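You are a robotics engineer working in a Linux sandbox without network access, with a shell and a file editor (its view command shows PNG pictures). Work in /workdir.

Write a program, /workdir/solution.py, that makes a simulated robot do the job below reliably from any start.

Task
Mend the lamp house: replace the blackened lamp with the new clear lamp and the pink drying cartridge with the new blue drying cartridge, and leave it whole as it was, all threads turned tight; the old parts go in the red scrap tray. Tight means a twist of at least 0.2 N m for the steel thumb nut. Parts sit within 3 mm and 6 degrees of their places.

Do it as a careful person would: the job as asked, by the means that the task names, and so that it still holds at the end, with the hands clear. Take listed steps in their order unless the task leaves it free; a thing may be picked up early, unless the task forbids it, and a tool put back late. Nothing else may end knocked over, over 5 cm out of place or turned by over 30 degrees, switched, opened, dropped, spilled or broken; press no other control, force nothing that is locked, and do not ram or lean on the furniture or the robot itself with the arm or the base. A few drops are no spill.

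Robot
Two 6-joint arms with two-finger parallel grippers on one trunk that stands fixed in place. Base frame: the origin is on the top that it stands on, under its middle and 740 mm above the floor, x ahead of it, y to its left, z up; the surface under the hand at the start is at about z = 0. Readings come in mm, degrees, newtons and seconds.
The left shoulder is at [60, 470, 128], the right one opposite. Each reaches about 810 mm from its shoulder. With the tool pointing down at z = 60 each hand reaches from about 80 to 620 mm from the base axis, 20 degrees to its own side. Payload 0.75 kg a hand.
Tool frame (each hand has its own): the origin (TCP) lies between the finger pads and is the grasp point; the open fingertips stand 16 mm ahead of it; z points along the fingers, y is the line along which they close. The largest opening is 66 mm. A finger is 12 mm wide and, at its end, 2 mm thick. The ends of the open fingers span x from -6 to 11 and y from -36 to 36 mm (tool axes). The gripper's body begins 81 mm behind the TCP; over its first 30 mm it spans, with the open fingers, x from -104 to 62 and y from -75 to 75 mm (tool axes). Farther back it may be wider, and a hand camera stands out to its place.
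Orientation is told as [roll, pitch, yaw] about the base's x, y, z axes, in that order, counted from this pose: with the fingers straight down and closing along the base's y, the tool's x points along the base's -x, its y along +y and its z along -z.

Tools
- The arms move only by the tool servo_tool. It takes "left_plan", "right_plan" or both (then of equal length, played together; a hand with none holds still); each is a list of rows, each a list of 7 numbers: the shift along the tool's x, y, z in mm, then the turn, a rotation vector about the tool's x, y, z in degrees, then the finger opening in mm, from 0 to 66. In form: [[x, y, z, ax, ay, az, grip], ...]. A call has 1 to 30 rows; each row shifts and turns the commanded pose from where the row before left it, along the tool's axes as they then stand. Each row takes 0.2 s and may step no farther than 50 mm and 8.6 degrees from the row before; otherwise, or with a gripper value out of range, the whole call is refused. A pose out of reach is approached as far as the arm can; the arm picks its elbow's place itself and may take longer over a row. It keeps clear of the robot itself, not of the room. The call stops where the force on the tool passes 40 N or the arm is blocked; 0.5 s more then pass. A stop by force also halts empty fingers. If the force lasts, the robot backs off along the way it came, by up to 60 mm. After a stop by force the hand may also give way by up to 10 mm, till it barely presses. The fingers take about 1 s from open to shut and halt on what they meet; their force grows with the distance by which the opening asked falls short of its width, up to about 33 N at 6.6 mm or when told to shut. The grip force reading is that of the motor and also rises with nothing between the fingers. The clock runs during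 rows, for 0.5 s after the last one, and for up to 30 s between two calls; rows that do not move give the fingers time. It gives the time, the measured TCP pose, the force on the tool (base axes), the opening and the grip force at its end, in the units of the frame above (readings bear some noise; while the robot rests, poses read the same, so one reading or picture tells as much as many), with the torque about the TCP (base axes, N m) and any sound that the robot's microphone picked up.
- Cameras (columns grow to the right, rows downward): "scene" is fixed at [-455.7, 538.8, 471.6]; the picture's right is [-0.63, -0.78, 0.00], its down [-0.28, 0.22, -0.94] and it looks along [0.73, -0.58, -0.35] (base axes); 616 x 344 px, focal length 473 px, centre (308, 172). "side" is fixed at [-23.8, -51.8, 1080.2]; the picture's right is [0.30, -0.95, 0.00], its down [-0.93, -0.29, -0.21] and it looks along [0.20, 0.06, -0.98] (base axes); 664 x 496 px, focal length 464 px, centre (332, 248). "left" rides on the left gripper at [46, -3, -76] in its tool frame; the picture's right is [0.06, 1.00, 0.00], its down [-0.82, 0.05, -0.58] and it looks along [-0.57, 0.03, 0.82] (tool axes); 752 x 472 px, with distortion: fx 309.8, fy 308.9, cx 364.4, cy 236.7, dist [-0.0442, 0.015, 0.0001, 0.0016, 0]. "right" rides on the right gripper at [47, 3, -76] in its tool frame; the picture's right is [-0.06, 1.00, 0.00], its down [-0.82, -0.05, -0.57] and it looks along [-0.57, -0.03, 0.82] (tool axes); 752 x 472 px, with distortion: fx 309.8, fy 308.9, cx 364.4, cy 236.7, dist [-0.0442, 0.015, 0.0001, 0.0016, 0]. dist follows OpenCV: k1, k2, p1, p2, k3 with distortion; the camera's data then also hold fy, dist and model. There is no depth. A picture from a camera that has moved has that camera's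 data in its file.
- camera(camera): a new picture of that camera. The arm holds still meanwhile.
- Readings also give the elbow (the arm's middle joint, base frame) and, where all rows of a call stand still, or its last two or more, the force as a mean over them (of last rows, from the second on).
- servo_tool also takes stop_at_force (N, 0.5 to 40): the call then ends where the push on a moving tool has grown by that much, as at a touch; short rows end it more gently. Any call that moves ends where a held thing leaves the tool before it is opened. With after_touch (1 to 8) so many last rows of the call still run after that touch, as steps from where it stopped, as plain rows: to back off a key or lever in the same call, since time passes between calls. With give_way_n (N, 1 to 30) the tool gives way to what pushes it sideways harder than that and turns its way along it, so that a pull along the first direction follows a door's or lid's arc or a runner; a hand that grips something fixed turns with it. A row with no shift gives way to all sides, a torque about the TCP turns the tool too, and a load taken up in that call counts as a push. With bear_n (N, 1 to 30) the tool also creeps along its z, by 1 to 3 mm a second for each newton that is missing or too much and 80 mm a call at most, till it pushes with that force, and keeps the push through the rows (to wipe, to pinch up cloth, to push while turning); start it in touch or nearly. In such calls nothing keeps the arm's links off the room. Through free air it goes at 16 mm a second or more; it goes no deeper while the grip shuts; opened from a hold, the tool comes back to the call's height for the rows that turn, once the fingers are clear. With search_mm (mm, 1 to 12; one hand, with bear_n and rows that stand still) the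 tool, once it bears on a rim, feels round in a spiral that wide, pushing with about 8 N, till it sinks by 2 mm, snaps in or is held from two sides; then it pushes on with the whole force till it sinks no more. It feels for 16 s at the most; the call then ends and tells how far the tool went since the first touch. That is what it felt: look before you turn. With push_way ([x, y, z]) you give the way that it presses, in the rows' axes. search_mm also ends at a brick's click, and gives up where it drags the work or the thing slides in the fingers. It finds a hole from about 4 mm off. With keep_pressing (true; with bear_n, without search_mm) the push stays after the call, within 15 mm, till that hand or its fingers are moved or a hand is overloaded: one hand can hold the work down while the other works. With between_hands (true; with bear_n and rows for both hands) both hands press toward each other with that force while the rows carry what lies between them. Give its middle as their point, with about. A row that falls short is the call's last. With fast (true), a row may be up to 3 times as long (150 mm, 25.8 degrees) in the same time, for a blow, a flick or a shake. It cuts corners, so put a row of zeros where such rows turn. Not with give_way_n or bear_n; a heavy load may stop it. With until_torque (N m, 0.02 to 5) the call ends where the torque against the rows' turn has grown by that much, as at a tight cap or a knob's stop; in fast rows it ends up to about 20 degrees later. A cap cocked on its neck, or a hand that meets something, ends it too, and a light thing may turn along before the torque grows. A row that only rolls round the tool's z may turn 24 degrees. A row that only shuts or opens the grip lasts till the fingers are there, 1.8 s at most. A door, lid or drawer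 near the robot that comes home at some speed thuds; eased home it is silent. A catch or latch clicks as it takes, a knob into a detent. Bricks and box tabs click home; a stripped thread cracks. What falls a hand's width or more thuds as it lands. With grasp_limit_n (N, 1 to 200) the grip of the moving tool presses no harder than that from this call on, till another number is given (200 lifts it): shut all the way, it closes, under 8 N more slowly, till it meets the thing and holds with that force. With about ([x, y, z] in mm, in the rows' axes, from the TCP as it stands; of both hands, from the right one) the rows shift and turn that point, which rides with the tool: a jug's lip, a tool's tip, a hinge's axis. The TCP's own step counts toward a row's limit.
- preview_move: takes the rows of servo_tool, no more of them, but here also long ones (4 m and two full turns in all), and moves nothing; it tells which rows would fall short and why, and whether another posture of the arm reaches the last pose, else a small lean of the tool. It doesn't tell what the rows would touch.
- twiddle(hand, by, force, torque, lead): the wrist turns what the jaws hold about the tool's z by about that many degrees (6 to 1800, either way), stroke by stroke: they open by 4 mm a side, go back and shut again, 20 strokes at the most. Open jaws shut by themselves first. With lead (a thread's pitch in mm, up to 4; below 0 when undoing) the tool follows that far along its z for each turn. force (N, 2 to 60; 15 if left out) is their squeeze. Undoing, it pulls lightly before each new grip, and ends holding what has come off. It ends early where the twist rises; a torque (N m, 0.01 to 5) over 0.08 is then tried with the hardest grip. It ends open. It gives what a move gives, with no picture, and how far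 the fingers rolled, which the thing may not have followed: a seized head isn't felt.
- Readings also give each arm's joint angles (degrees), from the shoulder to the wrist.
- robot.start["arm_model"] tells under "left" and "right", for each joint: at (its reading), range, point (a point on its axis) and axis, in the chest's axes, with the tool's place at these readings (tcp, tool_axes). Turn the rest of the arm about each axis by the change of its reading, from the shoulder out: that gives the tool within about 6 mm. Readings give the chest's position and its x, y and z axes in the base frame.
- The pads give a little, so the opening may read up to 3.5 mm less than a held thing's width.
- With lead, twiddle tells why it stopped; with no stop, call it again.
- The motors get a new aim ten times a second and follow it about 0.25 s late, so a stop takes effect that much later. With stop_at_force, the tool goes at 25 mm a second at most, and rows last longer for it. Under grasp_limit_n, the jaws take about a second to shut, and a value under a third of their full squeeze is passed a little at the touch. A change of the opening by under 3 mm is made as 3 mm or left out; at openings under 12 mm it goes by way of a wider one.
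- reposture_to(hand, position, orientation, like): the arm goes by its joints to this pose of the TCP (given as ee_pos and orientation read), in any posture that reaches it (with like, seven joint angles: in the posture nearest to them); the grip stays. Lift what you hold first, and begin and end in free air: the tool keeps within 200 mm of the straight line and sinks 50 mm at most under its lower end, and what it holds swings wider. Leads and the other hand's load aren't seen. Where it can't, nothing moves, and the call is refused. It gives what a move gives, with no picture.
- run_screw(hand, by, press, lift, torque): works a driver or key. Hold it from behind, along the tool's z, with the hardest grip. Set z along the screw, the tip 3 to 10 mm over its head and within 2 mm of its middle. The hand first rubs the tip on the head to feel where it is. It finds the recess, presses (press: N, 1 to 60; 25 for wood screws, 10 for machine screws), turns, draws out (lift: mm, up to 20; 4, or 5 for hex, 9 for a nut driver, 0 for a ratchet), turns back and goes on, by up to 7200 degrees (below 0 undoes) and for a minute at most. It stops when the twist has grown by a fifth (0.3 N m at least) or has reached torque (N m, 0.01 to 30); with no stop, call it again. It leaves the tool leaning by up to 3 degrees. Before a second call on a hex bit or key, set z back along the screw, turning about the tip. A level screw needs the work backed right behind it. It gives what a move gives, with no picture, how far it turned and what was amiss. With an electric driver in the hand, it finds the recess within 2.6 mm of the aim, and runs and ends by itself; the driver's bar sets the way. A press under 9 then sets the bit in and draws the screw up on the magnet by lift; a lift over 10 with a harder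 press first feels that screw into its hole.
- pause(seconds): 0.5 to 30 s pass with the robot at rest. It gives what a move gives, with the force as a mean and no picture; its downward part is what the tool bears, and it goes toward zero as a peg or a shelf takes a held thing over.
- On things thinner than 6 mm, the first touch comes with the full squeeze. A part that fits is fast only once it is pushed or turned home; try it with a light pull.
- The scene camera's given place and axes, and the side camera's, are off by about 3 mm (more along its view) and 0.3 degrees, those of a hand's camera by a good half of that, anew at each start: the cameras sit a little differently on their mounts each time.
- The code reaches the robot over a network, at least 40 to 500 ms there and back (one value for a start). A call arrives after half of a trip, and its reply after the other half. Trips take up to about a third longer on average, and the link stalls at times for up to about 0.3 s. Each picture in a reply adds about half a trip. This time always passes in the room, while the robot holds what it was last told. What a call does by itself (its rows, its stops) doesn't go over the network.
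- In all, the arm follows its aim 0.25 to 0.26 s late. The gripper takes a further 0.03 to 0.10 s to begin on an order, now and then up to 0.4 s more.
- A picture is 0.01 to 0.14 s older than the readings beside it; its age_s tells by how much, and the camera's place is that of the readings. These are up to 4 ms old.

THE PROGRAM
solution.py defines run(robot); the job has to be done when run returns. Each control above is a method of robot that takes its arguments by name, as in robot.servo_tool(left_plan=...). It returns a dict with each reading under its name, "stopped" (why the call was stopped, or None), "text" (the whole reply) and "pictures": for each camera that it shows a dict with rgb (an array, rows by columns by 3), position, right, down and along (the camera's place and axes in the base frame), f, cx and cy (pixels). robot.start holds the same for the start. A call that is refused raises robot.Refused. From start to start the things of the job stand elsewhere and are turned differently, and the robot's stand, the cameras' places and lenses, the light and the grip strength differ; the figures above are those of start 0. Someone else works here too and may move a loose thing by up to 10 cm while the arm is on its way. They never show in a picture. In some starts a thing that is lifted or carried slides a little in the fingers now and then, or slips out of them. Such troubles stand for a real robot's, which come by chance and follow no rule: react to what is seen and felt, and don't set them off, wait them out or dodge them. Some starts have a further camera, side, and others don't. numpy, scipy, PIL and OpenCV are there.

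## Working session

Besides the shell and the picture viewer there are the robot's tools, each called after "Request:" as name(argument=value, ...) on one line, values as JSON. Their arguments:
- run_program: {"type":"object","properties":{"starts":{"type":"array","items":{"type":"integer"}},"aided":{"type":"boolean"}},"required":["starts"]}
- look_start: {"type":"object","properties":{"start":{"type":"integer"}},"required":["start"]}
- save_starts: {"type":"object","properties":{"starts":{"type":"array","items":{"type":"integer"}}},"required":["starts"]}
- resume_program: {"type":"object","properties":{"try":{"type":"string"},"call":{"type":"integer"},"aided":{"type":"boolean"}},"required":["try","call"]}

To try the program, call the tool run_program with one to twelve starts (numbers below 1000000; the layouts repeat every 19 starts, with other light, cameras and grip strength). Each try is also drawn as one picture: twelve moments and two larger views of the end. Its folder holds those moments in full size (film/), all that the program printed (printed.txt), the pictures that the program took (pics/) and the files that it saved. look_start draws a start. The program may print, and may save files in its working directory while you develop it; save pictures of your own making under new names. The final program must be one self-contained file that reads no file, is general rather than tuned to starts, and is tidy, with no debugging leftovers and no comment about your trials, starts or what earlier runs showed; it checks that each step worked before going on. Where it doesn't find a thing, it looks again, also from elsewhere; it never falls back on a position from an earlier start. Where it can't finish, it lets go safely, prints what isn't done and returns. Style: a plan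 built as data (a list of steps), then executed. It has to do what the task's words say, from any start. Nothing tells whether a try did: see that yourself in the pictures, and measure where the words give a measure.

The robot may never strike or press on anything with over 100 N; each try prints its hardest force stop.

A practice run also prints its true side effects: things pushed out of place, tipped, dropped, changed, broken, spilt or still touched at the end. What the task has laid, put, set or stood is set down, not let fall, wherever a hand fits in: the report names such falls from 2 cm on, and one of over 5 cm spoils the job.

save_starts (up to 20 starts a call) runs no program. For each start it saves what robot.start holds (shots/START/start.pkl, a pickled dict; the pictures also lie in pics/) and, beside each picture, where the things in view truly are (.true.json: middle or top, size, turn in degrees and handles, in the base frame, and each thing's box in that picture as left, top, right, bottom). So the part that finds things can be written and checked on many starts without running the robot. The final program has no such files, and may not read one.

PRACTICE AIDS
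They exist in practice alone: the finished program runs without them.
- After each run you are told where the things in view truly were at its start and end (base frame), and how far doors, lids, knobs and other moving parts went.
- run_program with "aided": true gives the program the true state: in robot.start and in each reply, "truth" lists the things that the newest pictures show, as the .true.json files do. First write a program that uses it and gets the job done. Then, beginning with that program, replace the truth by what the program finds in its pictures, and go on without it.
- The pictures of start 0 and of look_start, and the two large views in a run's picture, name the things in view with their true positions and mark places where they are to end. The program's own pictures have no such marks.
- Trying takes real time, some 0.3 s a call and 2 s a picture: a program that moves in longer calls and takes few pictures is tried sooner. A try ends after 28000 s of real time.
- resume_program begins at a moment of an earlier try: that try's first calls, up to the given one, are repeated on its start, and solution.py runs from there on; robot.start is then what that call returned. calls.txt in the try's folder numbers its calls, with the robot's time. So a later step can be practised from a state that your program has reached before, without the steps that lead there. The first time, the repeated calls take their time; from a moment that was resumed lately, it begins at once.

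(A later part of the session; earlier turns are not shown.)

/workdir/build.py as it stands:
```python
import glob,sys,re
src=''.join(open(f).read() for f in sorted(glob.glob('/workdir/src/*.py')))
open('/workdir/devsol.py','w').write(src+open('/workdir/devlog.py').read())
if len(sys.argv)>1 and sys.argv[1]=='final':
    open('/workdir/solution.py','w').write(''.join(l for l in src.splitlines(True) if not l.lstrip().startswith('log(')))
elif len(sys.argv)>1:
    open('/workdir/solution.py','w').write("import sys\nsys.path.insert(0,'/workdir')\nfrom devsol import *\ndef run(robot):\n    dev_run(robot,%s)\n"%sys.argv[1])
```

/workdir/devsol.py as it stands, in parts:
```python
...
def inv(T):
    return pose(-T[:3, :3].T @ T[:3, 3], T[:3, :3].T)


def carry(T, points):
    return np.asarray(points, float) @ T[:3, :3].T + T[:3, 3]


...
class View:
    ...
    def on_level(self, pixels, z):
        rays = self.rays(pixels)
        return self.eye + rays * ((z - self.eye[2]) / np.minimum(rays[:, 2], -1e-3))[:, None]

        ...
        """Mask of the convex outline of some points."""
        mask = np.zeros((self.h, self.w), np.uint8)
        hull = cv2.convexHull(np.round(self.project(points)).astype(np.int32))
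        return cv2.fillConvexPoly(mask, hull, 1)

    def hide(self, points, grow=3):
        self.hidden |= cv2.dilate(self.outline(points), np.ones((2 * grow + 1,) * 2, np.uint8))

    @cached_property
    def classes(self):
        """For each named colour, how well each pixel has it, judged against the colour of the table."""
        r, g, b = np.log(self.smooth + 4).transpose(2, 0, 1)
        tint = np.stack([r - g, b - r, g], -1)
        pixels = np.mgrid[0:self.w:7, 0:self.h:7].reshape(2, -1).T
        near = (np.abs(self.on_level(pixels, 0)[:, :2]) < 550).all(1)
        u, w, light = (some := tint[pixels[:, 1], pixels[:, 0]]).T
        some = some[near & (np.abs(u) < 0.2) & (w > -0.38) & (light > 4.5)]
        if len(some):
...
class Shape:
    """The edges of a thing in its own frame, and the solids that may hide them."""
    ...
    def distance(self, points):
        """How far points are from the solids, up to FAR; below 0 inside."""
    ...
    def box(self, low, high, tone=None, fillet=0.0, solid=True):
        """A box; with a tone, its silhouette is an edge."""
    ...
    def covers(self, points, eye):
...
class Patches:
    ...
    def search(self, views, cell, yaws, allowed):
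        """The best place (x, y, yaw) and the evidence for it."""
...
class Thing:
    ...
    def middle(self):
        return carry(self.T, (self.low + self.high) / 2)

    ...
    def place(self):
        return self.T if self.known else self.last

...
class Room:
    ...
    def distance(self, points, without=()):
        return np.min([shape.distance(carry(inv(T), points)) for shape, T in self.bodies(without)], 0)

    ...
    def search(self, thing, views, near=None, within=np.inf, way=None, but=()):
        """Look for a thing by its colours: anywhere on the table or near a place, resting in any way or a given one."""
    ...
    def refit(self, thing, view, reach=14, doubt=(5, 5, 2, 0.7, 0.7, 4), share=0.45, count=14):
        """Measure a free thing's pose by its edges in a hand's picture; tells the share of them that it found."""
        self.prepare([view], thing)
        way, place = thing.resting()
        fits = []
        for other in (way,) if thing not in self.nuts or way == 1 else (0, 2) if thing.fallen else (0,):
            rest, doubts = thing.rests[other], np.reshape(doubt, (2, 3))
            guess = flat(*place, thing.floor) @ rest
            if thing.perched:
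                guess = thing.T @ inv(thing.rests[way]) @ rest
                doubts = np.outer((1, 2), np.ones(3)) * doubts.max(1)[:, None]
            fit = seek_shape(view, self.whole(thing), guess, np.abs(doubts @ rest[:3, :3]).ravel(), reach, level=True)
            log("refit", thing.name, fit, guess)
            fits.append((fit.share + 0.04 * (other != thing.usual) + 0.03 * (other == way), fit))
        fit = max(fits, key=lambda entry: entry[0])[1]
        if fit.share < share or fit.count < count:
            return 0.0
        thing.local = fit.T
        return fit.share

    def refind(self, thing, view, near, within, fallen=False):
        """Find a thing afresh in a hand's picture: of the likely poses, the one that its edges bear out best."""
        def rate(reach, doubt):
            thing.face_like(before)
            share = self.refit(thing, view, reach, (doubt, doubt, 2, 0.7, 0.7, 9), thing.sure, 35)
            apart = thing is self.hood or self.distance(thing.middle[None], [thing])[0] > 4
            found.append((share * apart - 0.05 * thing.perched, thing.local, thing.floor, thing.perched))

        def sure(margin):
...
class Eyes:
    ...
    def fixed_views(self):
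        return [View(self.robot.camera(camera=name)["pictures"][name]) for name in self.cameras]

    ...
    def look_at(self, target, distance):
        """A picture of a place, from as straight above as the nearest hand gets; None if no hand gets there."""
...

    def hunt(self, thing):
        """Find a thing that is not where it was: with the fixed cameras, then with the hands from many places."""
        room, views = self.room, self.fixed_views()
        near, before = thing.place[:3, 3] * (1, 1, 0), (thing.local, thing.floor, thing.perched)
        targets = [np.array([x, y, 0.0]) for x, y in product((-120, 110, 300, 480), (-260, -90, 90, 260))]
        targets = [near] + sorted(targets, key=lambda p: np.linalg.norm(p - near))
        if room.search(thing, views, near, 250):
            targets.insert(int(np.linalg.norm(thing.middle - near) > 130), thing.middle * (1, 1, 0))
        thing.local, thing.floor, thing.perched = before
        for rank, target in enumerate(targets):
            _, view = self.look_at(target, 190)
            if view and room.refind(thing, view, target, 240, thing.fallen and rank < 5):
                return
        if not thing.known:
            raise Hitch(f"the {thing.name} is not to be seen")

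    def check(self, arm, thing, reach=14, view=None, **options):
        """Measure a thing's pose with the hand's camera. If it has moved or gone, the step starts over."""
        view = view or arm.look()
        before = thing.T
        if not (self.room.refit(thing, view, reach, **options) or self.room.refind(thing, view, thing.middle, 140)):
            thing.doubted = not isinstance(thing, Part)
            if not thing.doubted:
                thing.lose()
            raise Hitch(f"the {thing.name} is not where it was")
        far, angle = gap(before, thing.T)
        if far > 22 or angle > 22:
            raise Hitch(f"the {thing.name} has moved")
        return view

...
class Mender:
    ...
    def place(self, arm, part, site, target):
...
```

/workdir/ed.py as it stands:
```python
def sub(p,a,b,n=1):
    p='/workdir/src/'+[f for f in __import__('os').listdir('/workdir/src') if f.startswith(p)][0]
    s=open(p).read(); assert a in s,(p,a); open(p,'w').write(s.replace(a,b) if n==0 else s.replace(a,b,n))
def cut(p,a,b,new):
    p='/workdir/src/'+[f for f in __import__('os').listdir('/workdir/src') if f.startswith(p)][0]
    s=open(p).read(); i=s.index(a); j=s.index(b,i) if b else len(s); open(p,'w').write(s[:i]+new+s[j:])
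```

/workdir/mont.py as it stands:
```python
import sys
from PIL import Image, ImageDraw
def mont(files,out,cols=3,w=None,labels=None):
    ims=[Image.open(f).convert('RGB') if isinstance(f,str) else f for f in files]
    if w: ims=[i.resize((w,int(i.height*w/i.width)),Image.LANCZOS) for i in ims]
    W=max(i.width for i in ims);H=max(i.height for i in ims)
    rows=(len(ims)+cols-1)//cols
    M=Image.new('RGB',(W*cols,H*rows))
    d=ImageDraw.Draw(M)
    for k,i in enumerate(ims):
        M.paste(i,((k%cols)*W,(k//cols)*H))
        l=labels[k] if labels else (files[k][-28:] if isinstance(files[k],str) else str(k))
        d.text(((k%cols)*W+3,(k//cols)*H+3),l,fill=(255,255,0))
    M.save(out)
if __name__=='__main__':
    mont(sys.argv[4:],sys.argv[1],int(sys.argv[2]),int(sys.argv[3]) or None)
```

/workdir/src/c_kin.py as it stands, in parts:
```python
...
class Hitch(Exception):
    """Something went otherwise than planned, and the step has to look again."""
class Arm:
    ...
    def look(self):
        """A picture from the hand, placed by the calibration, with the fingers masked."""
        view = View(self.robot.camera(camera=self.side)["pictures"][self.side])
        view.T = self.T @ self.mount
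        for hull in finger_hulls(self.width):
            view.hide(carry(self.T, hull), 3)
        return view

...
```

```bash
cd /workdir && ls runs/068_start151/ && awk -F'[][|]' '$2>=205' runs/068_start151/log.txt | cut -c1-190 | grep -v "search thumb" | head -120
```

```text
calls.txt
film
film.png
fits.pkl
log.txt
pics
printed.txt
solution.py
state_0_step0.pkl
state_147_step6.pkl
state_37_step2.pkl
state_440_end.pkl
state_53_step3.pkl
state_6_step1.pkl
state_70_step4.pkl
state_70_step5.pkl
[205|237] grip thumb nut 24.20
[206|237] stroke -329.23 1.71 p[169.2 171.9 125.9] w24.2 F[  3.6 -12.4  -6.9] M[-0.13, 0.0, -0.02] 
[207|237] tug 2.01 p[169.3 172.3 126.2] w24.2 F[  3.7 -10.5  -8.1] M[-0.19, -0.03, -0.05] 
[215|248] refit lamp house fit 0.70/316 [-0.2 -0.1  0. ] [ 0.1  0.2 -0.2] @[134.5 203.4   0. ]
[215|248] miss [-0.6 -0.4 -0.6]
[216|248] grip thumb nut 24.50
[217|248] stroke -329.59 11.52 p[167.1 172.8 136.8] w24.2 F[-0.6 -1.  -4. ] M[-0.09, 0.01, -0.03] 
[219|253] in hand thumb nut fit 0.75/76 [ 0.2  0.1 -1.1] [-0.  -2.7  0. ] @[167.8 171.2 138.6] T:err[-5.2  0.9  1.1] tilt 2.5/3
[220|253] ! heard: thud stopped in row 17 (left hand): the held thing left the tool
[220|253] short 89.84 [ 0.3 -0.7  3.1]
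[220|253] HITCH the left arm was stopped: stopped in row 17 (left hand): the held thing left the tool; the commanded pose is now the measured one
[226|260] refit thumb nut fit 0.34/45 [ -7.4 -12.9   0.6] [-0. -0.  0.] @[315.1 132.5   0.6] T:err[311.1  73.5   0.1] tilt 0.0/0
[226|260] refit thumb nut fit 0.33/67 [-5.2 19.5  1. ] [-0.1 -0.  -0. ] @[295.5 161.1  16. ] T:err[291.5 102.1  -1.5] tilt 179.9/0
[226|260] refit thumb nut fit 0.42/59 [  1.1  -6.1 -20. ] [ 0.9  0.1 -0. ] @[322.2 117.3  13.8] T:err[312.5  64.6   4.9] tilt 89.9/0
[226|260] refit thumb nut fit 0.35/45 [ 7.  12.5  0.6] [ 0.  0. -0.] @[315.  133.    0.6] T:err[311.   74.    0.1] tilt 0.0/0
[226|260] refit thumb nut fit 0.34/70 [  5.2 -19.5   1.1] [ 0.  0. -0.] @[295.5 161.1  15.9] T:err[291.5 102.1  -1.6] tilt 179.9/0
[226|260] refit thumb nut fit 0.42/56 [ 3.9 -4.9  0.5] [-0.1 -0.  -0. ] @[301.3 246.    0.5] T:err[325.2   4.   -0. ] tilt 0.1/0
[226|260] refit thumb nut fit 0.59/61 [-8.3 -7.1 -1. ] [ 0. -0.  0.] @[305.5 248.6  18. ] T:err[329.5   6.6   0.5] tilt 180.0/0
[226|260] refit thumb nut fit 0.46/73 [ 0.4 -4.7 -1.1] [1.8 0.  0. ] @[299.3 256.   13.1] T:err[323.6   5.5   4.1] tilt 90.0/0
[226|260] refit thumb nut fit 0.42/56 [-17.2   7.6   0.1] [-0.1 -0.   0. ] @[304.2 222.9   0.1] T:err[328.2 -19.1  -0.4] tilt 0.1/0
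[226|260] refit thumb nut fit 0.57/58 [  0.9 -11.5  -1. ] [0. 0. 0.] @[305.7 248.   18. ] T:err[329.7   6.    0.5] tilt 180.0/0
[226|260] refit thumb nut fit 0.39/52 [-3.2 11.5  0.3] [ 0.  -0.1 -0. ] @[308.9 181.2   0.3] T:err[304.9 122.2  -0.2] tilt 0.1/0
[226|260] refit thumb nut fit 0.37/74 [  5.3 -11.4   1.1] [-0.  0.  0.] @[295.3 162.6  15.9] T:err[291.3 103.6  -1.6] tilt 180.0/0
[226|260] refit thumb nut fit 0.37/70 [ 0.3 11.5 -2.2] [-9.5  0.1  0. ] @[306.8  99.5  13. ] T:err[310.1  45.    4. ] tilt 89.9/0
[226|260] refit thumb nut fit 0.39/52 [-3.2 11.5  0.3] [ 0.  -0.1 -0. ] @[308.9 181.2   0.3] T:err[304.9 122.2  -0.2] tilt 0.1/0
[226|260] refit thumb nut fit 0.37/74 [  5.3 -11.4   1.1] [-0.  0.  0.] @[295.3 162.6  15.9] T:err[291.3 103.6  -1.6] tilt 180.0/0
[226|260] refit thumb nut fit 0.43/67 [-4.3  2.7 -2.5] [ 3.6 -7.   0. ] @[166.6 129.3  38.4] T:err[154.3  71.4  28.4] tilt 97.0/0
[226|260] refit thumb nut fit 0.48/76 [ 7.8 -2.4 -5.2] [-14.1  16.4  -0.2] @[211.  198.1  90.8] T:err[232.6 -41.9  89.7] tilt 21.6/0
[226|260] refit thumb nut fit 0.47/92 [-14.8   1.4  -7.3] [ 2.4  5.7 -0. ] @[206.1 204.4 120.3] T:err[230.5 -38.4 102.9] tilt 173.8/0
[226|260] refit thumb nut fit 0.32/67 [ 3.1 11.3  9.8] [15.8 -5.  -0. ] @[233.7 180.5 111.8] T:err[237.5 118.  102.1] tilt 95.0/0
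[226|260] refit thumb nut fit 0.45/71 [-10.8  -0.8   0.9] [  9.8 -18.6  -0.4] @[202.3 195.5  96.9] T:err[224.4 -44.1  95.8] tilt 21.1/0
[226|260] refit thumb nut fit 0.46/88 [17.3  2.5 -8.7] [ 4.4 -8.8  0. ] @[204.5 202.5 121.7] T:err[228.  -40.9 104.3] tilt 170.2/0
[226|260] refit thumb nut fit 0.43/61 [-0.4  5.4 -6.9] [23.9  7.2 -0. ] @[158.  134.   23.1] T:err[154.3  71.4  21.8] tilt 25.0/0
[226|260] refit thumb nut fit 0.40/77 [-1.2 -3.3  2.6] [-25.    8.6  -0.1] @[157.8 125.   44.4] T:err[153.3  69.8  27.8] tilt 153.5/0
[226|260] refit thumb nut fit 0.42/59 [ 0.2 -5.5 -7.4] [-24.1  -7.5   0. ] @[158.2 134.   22.6] T:err[154.5  71.4  21.3] tilt 25.2/0
[226|260] refit thumb nut fit 0.40/77 [1.2 3.3 2.6] [24.7 -7.9 -0.1] @[157.8 125.   44.4] T:err[153.4  69.7  27.7] tilt 154.1/0
[229|263] refit thumb nut fit 0.29/32 [-2.5  6.   0.2] [-0. -0. -0.] @[307.2 177.8   0.2] T:err[303.2 118.8  -0.3] tilt 0.0/0
[229|263] refit thumb nut fit 0.28/40 [14.8 18.2 -0.7] [-0. -0. -0.] @[305.7 195.   17.7] T:err[301.7 136.    0.2] tilt 180.0/0
[229|263] refit thumb nut fit 0.27/34 [ 0.1 -3.3  3. ] [8.1 0.  0. ] @[310.2 162.3  12.8] T:err[307.   94.8   3.8] tilt 90.0/0
[229|263] refit thumb nut fit 0.29/32 [-2.5  6.   0.2] [-0. -0. -0.] @[307.2 177.8   0.2] T:err[303.2 118.8  -0.3] tilt 0.0/0
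[229|263] refit thumb nut fit 0.28/40 [14.8 18.2 -0.7] [-0. -0. -0.] @[305.7 195.   17.7] T:err[301.7 136.    0.2] tilt 180.0/0
[229|263] refit thumb nut fit 0.32/35 [  4.9 -10.4   0.4] [-0.   0.1  0. ] @[302.5 222.8   0.4] T:err[326.5 -19.2  -0.1] tilt 0.1/0
[229|263] refit thumb nut fit 0.36/48 [-0.4 -6.8 -0.4] [ 0.1  0.  -0. ] @[303.7 217.2  17.4] T:err[327.7 -24.8  -0.1] tilt 179.9/0
[229|263] refit thumb nut fit 0.36/45 [-0.1 -5.3  3.9] [-0.3  0.  -0. ] @[304.7 210.   12.6] T:err[329.6 -40.5   3.6] tilt 90.0/0
[229|263] refit thumb nut fit 0.32/35 [  4.9 -10.4   0.4] [-0.   0.1  0. ] @[302.5 222.8   0.4] T:err[326.5 -19.2  -0.1] tilt 0.1/0
[229|263] refit thumb nut fit 0.36/48 [-0.4 -6.8 -0.4] [ 0.1  0.  -0. ] @[303.7 217.2  17.4] T:err[327.7 -24.8  -0.1] tilt 179.9/0
[229|263] refit thumb nut fit 0.37/41 [-6.3 -6.8  0.3] [ 0. -0. -0.] @[322.4  41.2   0.3] T:err[318.4 -17.8  -0.2] tilt 0.0/0
[229|263] refit thumb nut fit 0.31/44 [-13.5   6.1   0.2] [ 0. -0.  0.] @[320.5  64.7  16.8] T:err[316.5   5.7  -0.7] tilt 180.0/0
[229|263] refit thumb nut fit 0.33/42 [ 0.   1.7 -4.4] [-8.4  0.  -0. ] @[322.4  55.5  12.7] T:err[317.2   4.9   3.7] tilt 90.0/0
[229|263] refit thumb nut fit 0.37/41 [-6.3 -6.8  0.3] [ 0. -0. -0.] @[322.4  41.2   0.3] T:err[318.4 -17.8  -0.2] tilt 0.0/0
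[229|263] refit thumb nut fit 0.31/44 [-13.5   6.1   0.2] [ 0. -0.  0.] @[320.5  64.7  16.8] T:err[316.5   5.7  -0.7] tilt 180.0/0
[232|266] refit thumb nut fit 0.42/55 [ 19.8 -14.8   0.2] [0.1 0.  0. ] @[316.9 106.    0.2] T:err[312.9  47.   -0.3] tilt 0.1/0
[232|266] refit thumb nut fit 0.52/55 [-21.6 -11.4  -0.7] [-0.  0.  0.] @[320.4 107.6  17.7] T:err[316.4  48.6   0.2] tilt 180.0/0
[232|266] refit thumb nut fit 0.34/64 [-0.1  1.5 -0.9] [-8.8  0.1  0. ] @[309.5  78.5  12.6] T:err[312.5  24.4   3.6] tilt 89.9/0
[232|266] refit thumb nut fit 0.39/50 [-19.4  14.    0.3] [-0.1 -0.   0. ] @[317.1 106.8   0.3] T:err[313.1  47.8  -0.2] tilt 0.1/0
[232|266] refit thumb nut fit 0.51/54 [21.4 10.5 -0.7] [ 0. -0.  0.] @[320.8 108.5  17.7] T:err[316.8  49.5   0.2] tilt 180.0/0
[232|266] refit thumb nut fit 0.43/58 [-12.   21.7   1. ] [-0. -0. -0.] @[306.3 194.3   1. ] T:err[302.3 135.3   0.5] tilt 0.1/0
[232|266] refit thumb nut fit 0.33/44 [10.6 24.4 -1.3] [-0.  0. -0.] @[308.9 195.8  18.3] T:err[304.9 136.8   0.8] tilt 180.0/0
[232|266] refit thumb nut fit 0.16/22 [  0.3 -11.3   4.8] [3.1 0.  0. ] @[316.4 168.9  13. ] T:err[307.9 102.7   4. ] tilt 90.0/0
[232|266] refit thumb nut fit 0.43/58 [-12.   21.7   1. ] [-0. -0. -0.] @[306.3 194.3   1. ] T:err[302.3 135.3   0.5] tilt 0.1/0
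[232|266] refit thumb nut fit 0.33/44 [10.6 24.4 -1.3] [-0.  0. -0.] @[308.9 195.8  18.3] T:err[304.9 136.8   0.8] tilt 180.0/0
[232|266] refit thumb nut fit 0.37/46 [9.4 3.6 0. ] [-0.  0. -0.] @[328.1  12.7   0. ] T:err[324.1 -46.3  -0.5] tilt 0.0/0
[232|266] refit thumb nut fit 0.31/34 [-3.  -8.3 -0.8] [0. 0. 0.] @[333.1   0.1  17.8] T:err[329.1 -58.9   0.3] tilt 180.0/0
[232|266] refit thumb nut fit 0.29/53 [0.2 0.1 1. ] [ 7.  0. -0.] @[319.2   4.8  12.9] T:err[322.4 -58.9   3.9] tilt 90.0/0
[232|266] refit thumb nut fit 0.37/46 [9.4 3.6 0. ] [-0.  0. -0.] @[328.1  12.7   0. ] T:err[324.1 -46.3  -0.5] tilt 0.0/0
[232|266] refit thumb nut fit 0.31/34 [-3.  -8.3 -0.8] [0. 0. 0.] @[333.1   0.1  17.8] T:err[329.1 -58.9   0.3] tilt 180.0/0
[232|266] refit thumb nut fit 0.49/77 [-10.2   1.3 -11.6] [  1.5 -17.8  -0.1] @[230.9 179.7  84.4] T:err[224.4 121.4  83.5] tilt 17.8/0
[232|266] refit thumb nut fit 0.50/96 [18.6  4.2  4. ] [16.5  2.2 -0.1] @[223.9 185.3 109. ] T:err[218.8 124.1  91.8] tilt 163.3/0
[232|266] refit thumb nut fit 0.50/96 [-10.8  -5.4 -19.9] [-0.6 -0.   0. ] @[210.1 184.8  97.9] T:err[214.1 122.9  88.9] tilt 90.0/0
[232|266] refit thumb nut fit 0.48/76 [  8.6   5.6 -11.5] [-12.6  12.7  -0.1] @[230.9 179.7  84.5] T:err[224.3 121.4  83.6] tilt 17.9/0
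[232|266] refit thumb nut fit 0.47/92 [-10.5   9.7   5.9] [-4.1 -4.9 -0. ] @[226.4 179.2 107.1] T:err[221.5 120.5  89.7] tilt 173.6/0
[232|266] refit thumb nut fit 0.31/54 [-5.8 -0.   2.1] [0.8 6.9 0. ] @[ 54.8 223.9  36.9] T:err[ 81.9 -26.   28.9] tilt 83.1/0
[232|266] refit thumb nut fit 0.43/66 [ 3.4 -5.7 -1.1] [-25.4   2.    0.1] @[ 55.3 226.5  28.9] T:err[ 79.  -19.2  27.6] tilt 25.4/0
[232|266] refit thumb nut fit 0.36/75 [-5.4  6.5  4.9] [-0.7  4.8 -0. ] @[ 53.1 214.3  42.1] T:err[ 77.8 -27.8  24.7] tilt 175.2/0
[232|266] refit thumb nut fit 0.40/61 [-3.3  5.6 -0.9] [25.3 -2.4  0. ] @[ 55.4 226.3  29.1] T:err[ 79.  -19.3  27.8] tilt 25.4/0
[232|266] refit thumb nut fit 0.36/74 [ 5.4 -6.7  4.4] [ 1.2 -5.2  0. ] @[ 53.1 214.1  42.6] T:err[ 77.8 -28.1  25.1] tilt 174.7/0
[235|270] refit thumb nut fit 0.49/58 [-4.1 -2.   0.3] [-0. -0.  0.] @[295.2 305.5   0.3] T:err[319.2  63.4  -0.2] tilt 0.0/0
[235|270] refit thumb nut fit 0.36/67 [-0.6  2.   0.2] [0. 0. 0.] @[289.2 304.2  16.8] T:err[313.2  62.2  -0.7] tilt 180.0/0
[235|270] refit thumb nut fit 0.37/63 [ 0.5 -7.2 -1.5] [-24.2  -0.2   0. ] @[289.8 316.7  13.2] T:err[316.1  66.5   4.2] tilt 90.2/0
[235|270] refit thumb nut fit 0.49/57 [4.1 2.  0.3] [0. 0. 0.] @[295.2 305.5   0.3] T:err[319.2  63.5  -0.2] tilt 0.0/0
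[235|270] refit thumb nut fit 0.37/68 [ 0.6 -2.   0.2] [-0. -0.  0.] @[289.2 304.2  16.8] T:err[313.2  62.2  -0.7] tilt 180.0/0
[235|270] refit thumb nut fit 0.42/48 [-13.9   6.    0.5] [-0. -0. -0.] @[302.1 248.9   0.5] T:err[326.1   6.9   0. ] tilt 0.0/0
[235|270] refit thumb nut fit 0.62/60 [18.4  5.3 -0.8] [ 0. -0.  0.] @[306.  246.5  17.8] T:err[330.    4.5   0.3] tilt 180.0/0
[235|270] refit thumb nut fit 0.37/68 [ 0.3 13.8 13.7] [11.3  0.1 -0. ] @[290.8 250.8  13. ] T:err[322.3   5.    4. ] tilt 89.9/0
[235|270] refit thumb nut fit 0.49/56 [-5.3 -2.4  0.3] [0. 0. 0.] @[305.1 220.7   0.3] T:err[329.1 -21.3  -0.2] tilt 0.0/0
[235|270] refit thumb nut fit 0.62/57 [-13.2 -19.6  -0.5] [0. 0. 0.] @[306.3 245.8  17.5] T:err[330.3   3.8  -0. ] tilt 180.0/0
[235|270] refit thumb nut fit 0.48/54 [-11.8  17.1  -0.1] [-0. -0.  0.] @[305.6 220.4  -0.1] T:err[329.6 -21.6  -0.6] tilt 0.1/0
[235|270] refit thumb nut fit 0.51/47 [ 6.  17.  -0.3] [-0.  0.  0.] @[309.8 216.5  17.3] T:err[333.8 -25.5  -0.2] tilt 180.0/0
[235|270] refit thumb nut fit 0.34/48 [ 0.   9.2 11.5] [-8.9  0.   0. ] @[308.5 205.8  12.7] T:err[329.1 -28.5   3.7] tilt 90.0/0
[235|270] refit thumb nut fit 0.48/54 [-11.8  17.1  -0.1] [-0. -0.  0.] @[305.6 220.4  -0.1] T:err[329.6 -21.6  -0.6] tilt 0.1/0
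[235|270] refit thumb nut fit 0.51/47 [ 6.  17.  -0.3] [-0.  0.  0.] @[309.8 216.5  17.3] T:err[333.8 -25.5  -0.2] tilt 180.0/0
[235|270] refit thumb nut fit 0.38/65 [ 1.1 -2.2  1.1] [-15.3  15.6   0.1] @[212.9 221.1 109.8] T:err[238.5 -29.  103.1] tilt 74.6/0
[235|270] refit thumb nut fit 0.29/30 [-8.9 -6.2 -0.8] [  6.5 -10.7   0. ] @[ 93.1 193.1  29.2] T:err[116.5 -47.2  28.5] tilt 12.5/0
[235|270] refit thumb nut fit 0.20/29 [ 2.3 -2.   1.1] [-8.7 14.7 -0.3] @[ 96.  185.7  45.9] T:err[121.6 -54.4  28.8] tilt 162.9/0
[235|270] refit thumb nut fit 0.29/28 [ 3.7 -2.5  0. ] [4.9 3.9 0.1] @[100.6 186.2  30. ] T:err[125.4 -55.3  29.5] tilt 6.2/0
[235|270] refit thumb nut fit 0.20/29 [ 4.3 -9.4 -3.2] [ 17.6 -14.   -0.2] @[105.8 177.   50.2] T:err[132.7 -63.5  33.4] tilt 157.5/0
[235|270] refit thumb nut fit 0.34/46 [-2.3 -2.5  1.8] [ 5.2  8.9 -0. ] @[112.9 281.   40.4] T:err[131.1  33.   32.7] tilt 81.1/0
[235|270] refit thumb nut fit 0.16/25 [0.6 6.  1.4] [ 1.1 -6.2  0. ] @[ 76.9 199.6  97.4] T:err[101.8 -42.7  96.8] tilt 6.3/0
[235|270] refit thumb nut fit 0.14/27 [-2.2  4.9 -2.4] [  1.3 -14.8   0. ] @[ 76.  201.4 115.4] T:err[ 98.3 -39.3  98.2] tilt 165.1/0
[235|270] refit thumb nut fit 0.16/25 [-2.3 -5.6  1.1] [-2.   1.7  0. ] @[ 75.7 200.8  97.1] T:err[100.  -41.   96.6] tilt 2.6/0
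[235|270] refit thumb nut fit 0.15/29 [ 1.9 -5.  -2. ] [-1.1 14.6 -0. ] @[ 76.2 201.2 115. ] T:err[ 98.5 -39.6  97.7] tilt 165.3/0
[238|273] refit thumb nut fit 0.25/32 [-3.5 -2.4 -0.1] [-0.1  0.1  0. ] @[-145.7  161.6   -0.1] T:err[-121.6  -80.4   -0.6] tilt 0.1/0
[238|273] refit thumb nut fit 0.23/35 [11.7  6.2  0.3] [0.  0.1 0. ] @[-145.8  173.5   16.7] T:err[-121.8  -68.5   -0.8] tilt 179.9/0
[238|273] refit thumb nut fit 0.52/98 [-0.2  4.  -5.4] [ 8.6 -0.  -0. ] @[ 4.6 68.4 12.5] T:err[-3.4  1.9  3.5] tilt 90.0/0
[238|273] refit thumb nut fit 0.24/32 [ 3.5  2.4 -0. ] [ 0.1 -0.1  0. ] @[-145.6  161.6   -0. ] T:err[-121.6  -80.4   -0.5] tilt 0.1/0
[238|273] refit thumb nut fit 0.23/35 [-10.9  -5.3   0.1] [-0.  -0.1 -0. ] @[-145.9  172.3   16.9] T:err[-121.9  -69.7   -0.6] tilt 179.9/0
[238|273] refit thumb nut fit 0.21/33 [-13.6   6.9  -0.3] [-0.1  0.   0. ] @[-146.   149.3   -0.3] T:err[-122.   -92.7   -0.8] tilt 0.1/0
[238|273] refit thumb nut fit 0.15/30 [ 3.7 -3.6 -0.1] [ 0.1  0.1 -0. ] @[-145.7  134.8   17.1] T:err[-121.7 -107.2   -0.4] tilt 179.9/0
[238|273] refit thumb nut fit 0.09/18 [-0.1 -1.5 -7.8] [ 1.1 -0.   0. ] @[-154.2  131.4   12.6] T:err[-151.8   66.8    3.6] tilt 90.0/0
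[238|273] refit thumb nut fit 0.21/33 [13.6 -6.9 -0.3] [ 0.1 -0.  -0. ] @[-146.   149.2   -0.3] T:err[-122.   -92.8   -0.8] tilt 0.1/0
[238|273] refit thumb nut fit 0.17/34 [-16.9 -10.7   0.3] [-0.  -0.1 -0. ] @[-145.9  154.3   16.7] T:err[-121.9  -87.7   -0.8] tilt 179.9/0
[238|273] refit thumb nut fit 0.19/34 [ 3.8 -1.1  0.2] [-0. -0.  0.] @[-143.6 -146.6    0.2] T:err[-147.6 -205.6   -0.3] tilt 0.0/0
[238|273] refit thumb nut fit 0.17/34 [ 0.9 -6.8  0.7] [ 0.  -0.1 -0. ] @[-143.7 -139.2   16.3] T:err[-147.7 -198.2   -1.2] tilt 179.9/0
[238|273] refit thumb nut fit 0.15/31 [ 0.1 -0.8  2.8] [-20.8   0.   -0. ] @[-146.3   18.1   12.8] T:err[-149.   -49.3    3.8] tilt 90.0/0
[238|273] refit thumb nut fit 0.18/32 [-3.   2.1  0. ] [-0. -0.  0.] @[-143.6 -145.3    0. ] T:err[-147.6 -204.3   -0.5] tilt 0.0/0
[238|273] refit thumb nut fit 0.17/34 [-6.6 13.6  1.8] [-0.1  0.1  0. ] @[-143.7 -130.4   15.2] T:err[-147.7 -189.4   -2.3] tilt 179.9/0
[238|273] refit thumb nut fit 0.64/50 [ 5.3 -7.8 11.1] [ 5.8 -1.7 -0.1] @[ 167.4 -237.8   37. ] T:err[ 155.  -297.7   27.7] tilt 91.7/0
[238|273] refit thumb nut fit 0.46/87 [ 2.5  1.  -0.6] [  0.1 -10.9   0. ] @[ 139.4 -127.1   18.4] T:err[ 136.9 -185.7   17.8] tilt 10.9/0
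[238|273] refit thumb nut fit 0.54/105 [ 2.1 -1.5 -3.5] [ 16.7 -14.3   0. ] @[ 143.3 -123.6   39.5] T:err[ 136.7 -180.7   22.6] tilt 157.9/0
[238|273] refit thumb nut fit 0.46/87 [ 2.5  1.  -0.6] [  0.1 -10.9   0. ] @[ 139.4 -127.1   18.4] T:err[ 136.9 -185.7   17.8] tilt 10.9/0
```

```bash
cd /workdir && for f in $(grep -l "held thing left\|slipped out" runs/0[4-6]*/printed.txt); do d=$(dirname $f); echo "$d: $(grep -m2 'held thing left\|slipped out' $f | cut -c1-60 | tr '\n' '|') => $(grep -h 'DONE\|FAILED\|mended\|Not done' $f | cut -c1-60)"; done; ls -d runs/0[4-6]*_start* | wc -l
```

```text
runs/041_start13: put on and tighten a thumb nut: the left arm was stopped: st| => FAILED 15 put on and tighten a thumb nut
runs/041_start9: take off the hood: the left arm was stopped: stopped in row | => FAILED 7 take off the hood
runs/044_start41: take off the hood: the left arm was stopped: stopped in row | => DONE
runs/055_start76: put on the hood: the left arm was stopped: stopped in row 6 | => DONE
runs/056_start66: fit the blue cartridge: the left arm was stopped: stopped in| => DONE
runs/056_start83: take off the hood: the right arm was stopped: stopped in row| => DONE
runs/059_start104: put on the hood: the left arm was stopped: stopped in row 6 | => The lamp house is mended.
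runs/059_start97: put on and tighten a thumb nut: the left arm was stopped: st| => The lamp house is mended.
runs/060_start105: take off the hood: the left arm was stopped: stopped in row | => DONE
runs/067_start146: put on and tighten a thumb nut: the left arm was stopped: st| => The lamp house is mended.
runs/068_start151: take off a thumb nut: the left arm was stopped: stopped in r| => FAILED 6 take off a thumb nut
158
```

```bash
cd /workdir && cat ov.py | head -60; ls runs/068_start151/pics | awk -F_ '$1>=254 && $1<=275' | grep png
```

```text
"""ov.py run pic[:k] ... -> v/a.png overlays (yellow guess, red fit); also importable: case(run,pic)"""
from devsol import *
import dev, glob, sys
from mont import mont
def records(run):
    out=[]
    with open(run+'/fits.pkl','rb') as f:
        try:
            while True: out.append(pickle.load(f))
        except EOFError: return out
class R: start = pickle.load(open('/workdir/shots/0/start.pkl', 'rb'))
def restore(run,rec):
    job=Mender(R); arms={a.side:a for a in job.arms}
    st=sorted(glob.glob(run+'/state_*.pkl'))
    if st:
        old=pickle.load(open(st[0],'rb'))[2]
        for a,b in zip(job.arms,old.arms): a.kin=b.kin
    for side,(read,err,mount,w) in rec['arms'].items():
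        a=arms[side]; a.read,a.errors,a.mount,a.width=read,err,mount,w
    for t,(local,host,floor) in zip(job.room.things,rec['things']):
        t.put(local, job.room.house if host=='house' else arms.get(host)); t.floor=floor
    f=[g for g in glob.glob('%s/pics/%s_*.png'%(run,rec['pic']))][0]; arm=arms[f.split('_')[-1][:-4]]
    view=View(dev.load_pic(f)); view.T=arm.T@arm.mount
    for hull in finger_hulls(arm.width): view.hide(carry(arm.T,hull),3)
    thing=min([t for t in job.room.things if t.name==rec['name'] and t.known],key=lambda t:gap(t.T,rec['guess'])[0])
    return job,arm,view,thing
if __name__=='__main__':
    run=glob.glob('runs/%s*'%sys.argv[1])[0]; recs=records(run); ims=[]; labels=[]
    for p in sys.argv[2:]:
        p,_,k=p.partition(':'); rec=[r for r in recs if int(r['pic'])==int(p)][int(k or -1)]
        job,arm,view,thing=restore(run,rec)
        if rec['tag']=='refit': job.room.prepare([view],thing)
        sh=job.room.whole(thing)
        ims.append(dev.draw(view,[(sh,rec['fit']),(sh,rec['guess'])][:int(os.environ.get('N',1))],scale=float(os.environ.get('S',1)))); labels.append(p+' '+rec['name'])
    mont(ims,'v/a.png',min(len(ims),2),labels=labels)
257_scene.png
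258_side.png
260_left.png
263_left.png
266_left.png
270_left.png
273_left.png
274_scene.png
275_side.png
```

```bash
cd /workdir && P=runs/068_start151/pics; python3 mont.py v/b.png 2 750 $P/257_scene.png $P/258_side.png $P/260_left.png $P/273_left.png
```

```text
(no output)
```

View /workdir/v/b.png

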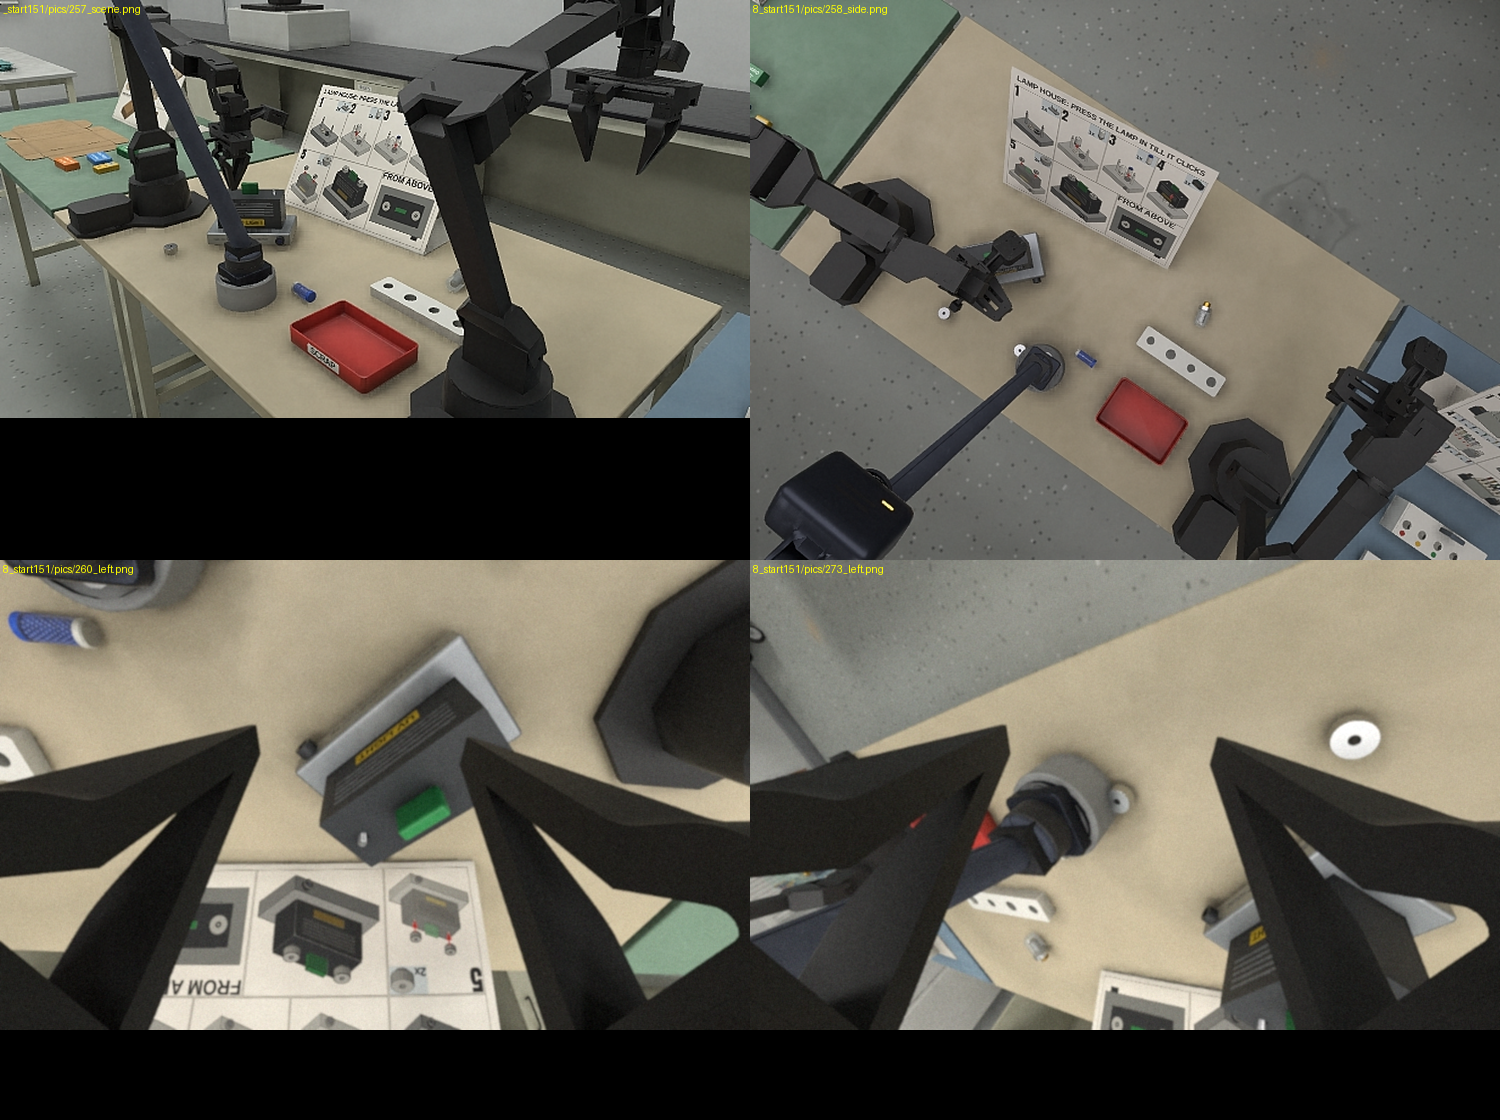

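```bash
cd /workdir && python3 - <<'E'
from ed import *
sub('b_','''    @cached_property
    def classes(self):''','''    def hide_body(self, shape, T):
        rows, cols = np.mgrid[0:self.h:4, 0:self.w:4]
        table = self.on_level(np.c_[cols.ravel(), rows.ravel()], 0)
        covered = shape.covers(carry(inv(T), table), carry(inv(T), self.eye))
        self.hidden |= cv2.resize(covered.reshape(rows.shape).astype(np.uint8), (self.w, self.h))

    @cached_property
    def classes(self):''')
sub('e_','''        for other in (way,) if thing not in self.nuts or way == 1 else (0, 2) if thing.fallen else (0,):
''','''        for other in {way} if thing not in self.nuts else {way, 0, 2} if thing.fallen else {way % 2}:
''')
sub('e_','''    def refind(self, thing, view, near, within, fallen=False):''','''    def refind(self, thing, view, near, within, fallen=False, lenience=0.0, wrong=()):''')
sub('e_','''(doubt, doubt, 2, 0.7, 0.7, 9), thing.sure, 35)
            apart = thing is self.hood or self.distance(thing.middle[None], [thing])[0] > 4
''','''(doubt, doubt, 2, 0.7, 0.7, 9), thing.sure - lenience, 35)
            apart = thing is self.hood or self.distance(thing.middle[None], [thing])[0] > 4
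            apart &= all(np.linalg.norm(thing.middle - spot) > 15 for spot in wrong)
''')
cut('f_','    def hunt(self, thing):','    def check(self','''    def without_print(self, view, thing):
        """Mask the leaflet when a small part is sought: its white face and its print look like any of them."""
        if isinstance(thing, Part) and thing.fallen and self.room.leaflet.known:
            view.hide_body(Shape().box((-222, -8, -10), (222, 5, 312)), self.room.leaflet.T)
        return view

    def hunt(self, thing):
        """Find a thing that is not where it was: with the fixed cameras, then with the hands from many places.
        A doubtful find has to stand a second, closer look."""
        room, views = self.room, [self.without_print(view, thing) for view in self.fixed_views()]
        near, before = thing.place[:3, 3] * (1, 1, 0), (thing.local, thing.floor, thing.perched)
        hints, wrong = [], []
        while len(hints) < 1 + 2 * thing.fallen and room.search(thing, views, near, 350, but=hints):
            hints.append(thing.middle[:2])
        grid = sorted(product((-120, 110, 300, 480), (-260, -90, 90, 260)), key=lambda p: np.hypot(*(p - near[:2])))
        close = int(bool(hints) and np.linalg.norm(hints[0] - near[:2]) < 130)
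        for rank, spot in enumerate([*hints[:close], near[:2], *hints[close:], *grid]):
            thing.local, thing.floor, thing.perched = before
            target = np.r_[spot, 0.0]
            _, view = self.look_at(target, 190)
            share = view and room.refind(thing, self.without_print(view, thing), target, 240,
                                         thing.fallen and rank < 7, 0.1, wrong)
            if share:
                if share > thing.sure and not thing.fallen:
                    return
                wrong.append(thing.middle)
                _, view = self.look_at(thing.middle, 150)
                if room.refind(thing, view, thing.middle, 40, thing.perched) if view else share > thing.sure:
                    return
        thing.local, thing.floor, thing.perched = before
        if not thing.known:
            raise Hitch(f"the {thing.name} is not to be seen")

''')
E
python3 build.py "stop=7,state='/workdir/runs/068_start151/state_147_step6.pkl',fix=slipped(8),n=220"; cat solution.py; sed -n 218,223p runs/068_start151/calls.txt | cut -c1-150; grep -n "STEP [56]" runs/068_start151/log.txt
```

```text
import sys
sys.path.insert(0,'/workdir')
from devsol import *
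def run(robot):
    dev_run(robot,stop=7,state='/workdir/runs/068_start151/state_147_step6.pkl',fix=slipped(8),n=220)
218 542.9 s servo_tool
219 543.3 s camera
220 548.0 s servo_tool
221 549.7 s servo_tool
222 551.6 s servo_tool
223 553.0 s camera
74:[70|088] STEP 5 take off a thumb nut cpu 53 wall 371
117:[147|175] STEP 6 take off a thumb nut cpu 60 wall 558
```

Request:
resume_program(try="runs/068_start151", call=220, aided=true)

```text
start 151: the program ran to its end; ended at 688 s after 54 calls; force stops 0; side effects: none; picture: runs/071_start151/film.png
truly, at the start (base frame, mm): lamp house base middle [136.0, 196.0, 52.0], turned -44.0 degrees; lamp hood middle [139.0, 199.0, 75.0], turned -44.0 degrees; blue drying cartridge middle [70.0, -67.0, 10.0], turned 89.0 degrees; clear lamp middle [291.0, -225.0, 14.0], turned -87.0 degrees; steel thumb nut middle [105.0, 233.0, 104.0], turned -44.0 degrees; steel thumb nut middle [174.0, 166.0, 104.0], turned -44.0 degrees; lamp scrap top [30.0, -240.0, 4.0], turned -90.0 degrees; leaflet middle [405.0, 114.0, 133.0], turned -84.0 degrees; spares holder middle [180.0, -240.0, 10.0], turned -90.0 degrees; leaflet middle [389.0, -890.0, 133.0], turned -90.0 degrees
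truly, at the end (base frame, mm): lamp house base middle [136.0, 197.0, 52.0], turned -44.0 degrees; lamp hood middle [140.0, 201.0, 75.0], turned -44.0 degrees; blue drying cartridge middle [70.0, -67.0, 10.0], turned 89.0 degrees; clear lamp middle [291.0, -225.0, 14.0], turned -87.0 degrees; steel thumb nut middle [-24.0, 242.0, 9.0], turned -91.0 degrees; steel thumb nut middle [4.0, 59.0, 9.0], turned 130.0 degrees; lamp scrap top [30.0, -240.0, 4.0], turned -90.0 degrees; leaflet middle [405.0, 114.0, 133.0], turned -84.0 degrees; spares holder middle [180.0, -240.0, 10.0], turned -90.0 degrees; red scrap tray middle [30.0, -240.0, 15.0], turned -90.0 degrees
take off a thumb nut: there is no way to carry the thumb nut there
take off a thumb nut: there is no way to carry the thumb nut there
take off a thumb nut: there is no way to carry the thumb nut there
take off a thumb nut: there is no way to carry the thumb nut there
take off a thumb nut: there is no way to carry the thumb nut there
take off a thumb nut: there is no way to carry the thumb nut there
take off a thumb nut: there is no way to carry the thumb nut there
take off a thumb nut: there is no way to carry the thumb nut there
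FAILED 6 take off a thumb nut
calls 274 wall 167 cpu 64
```

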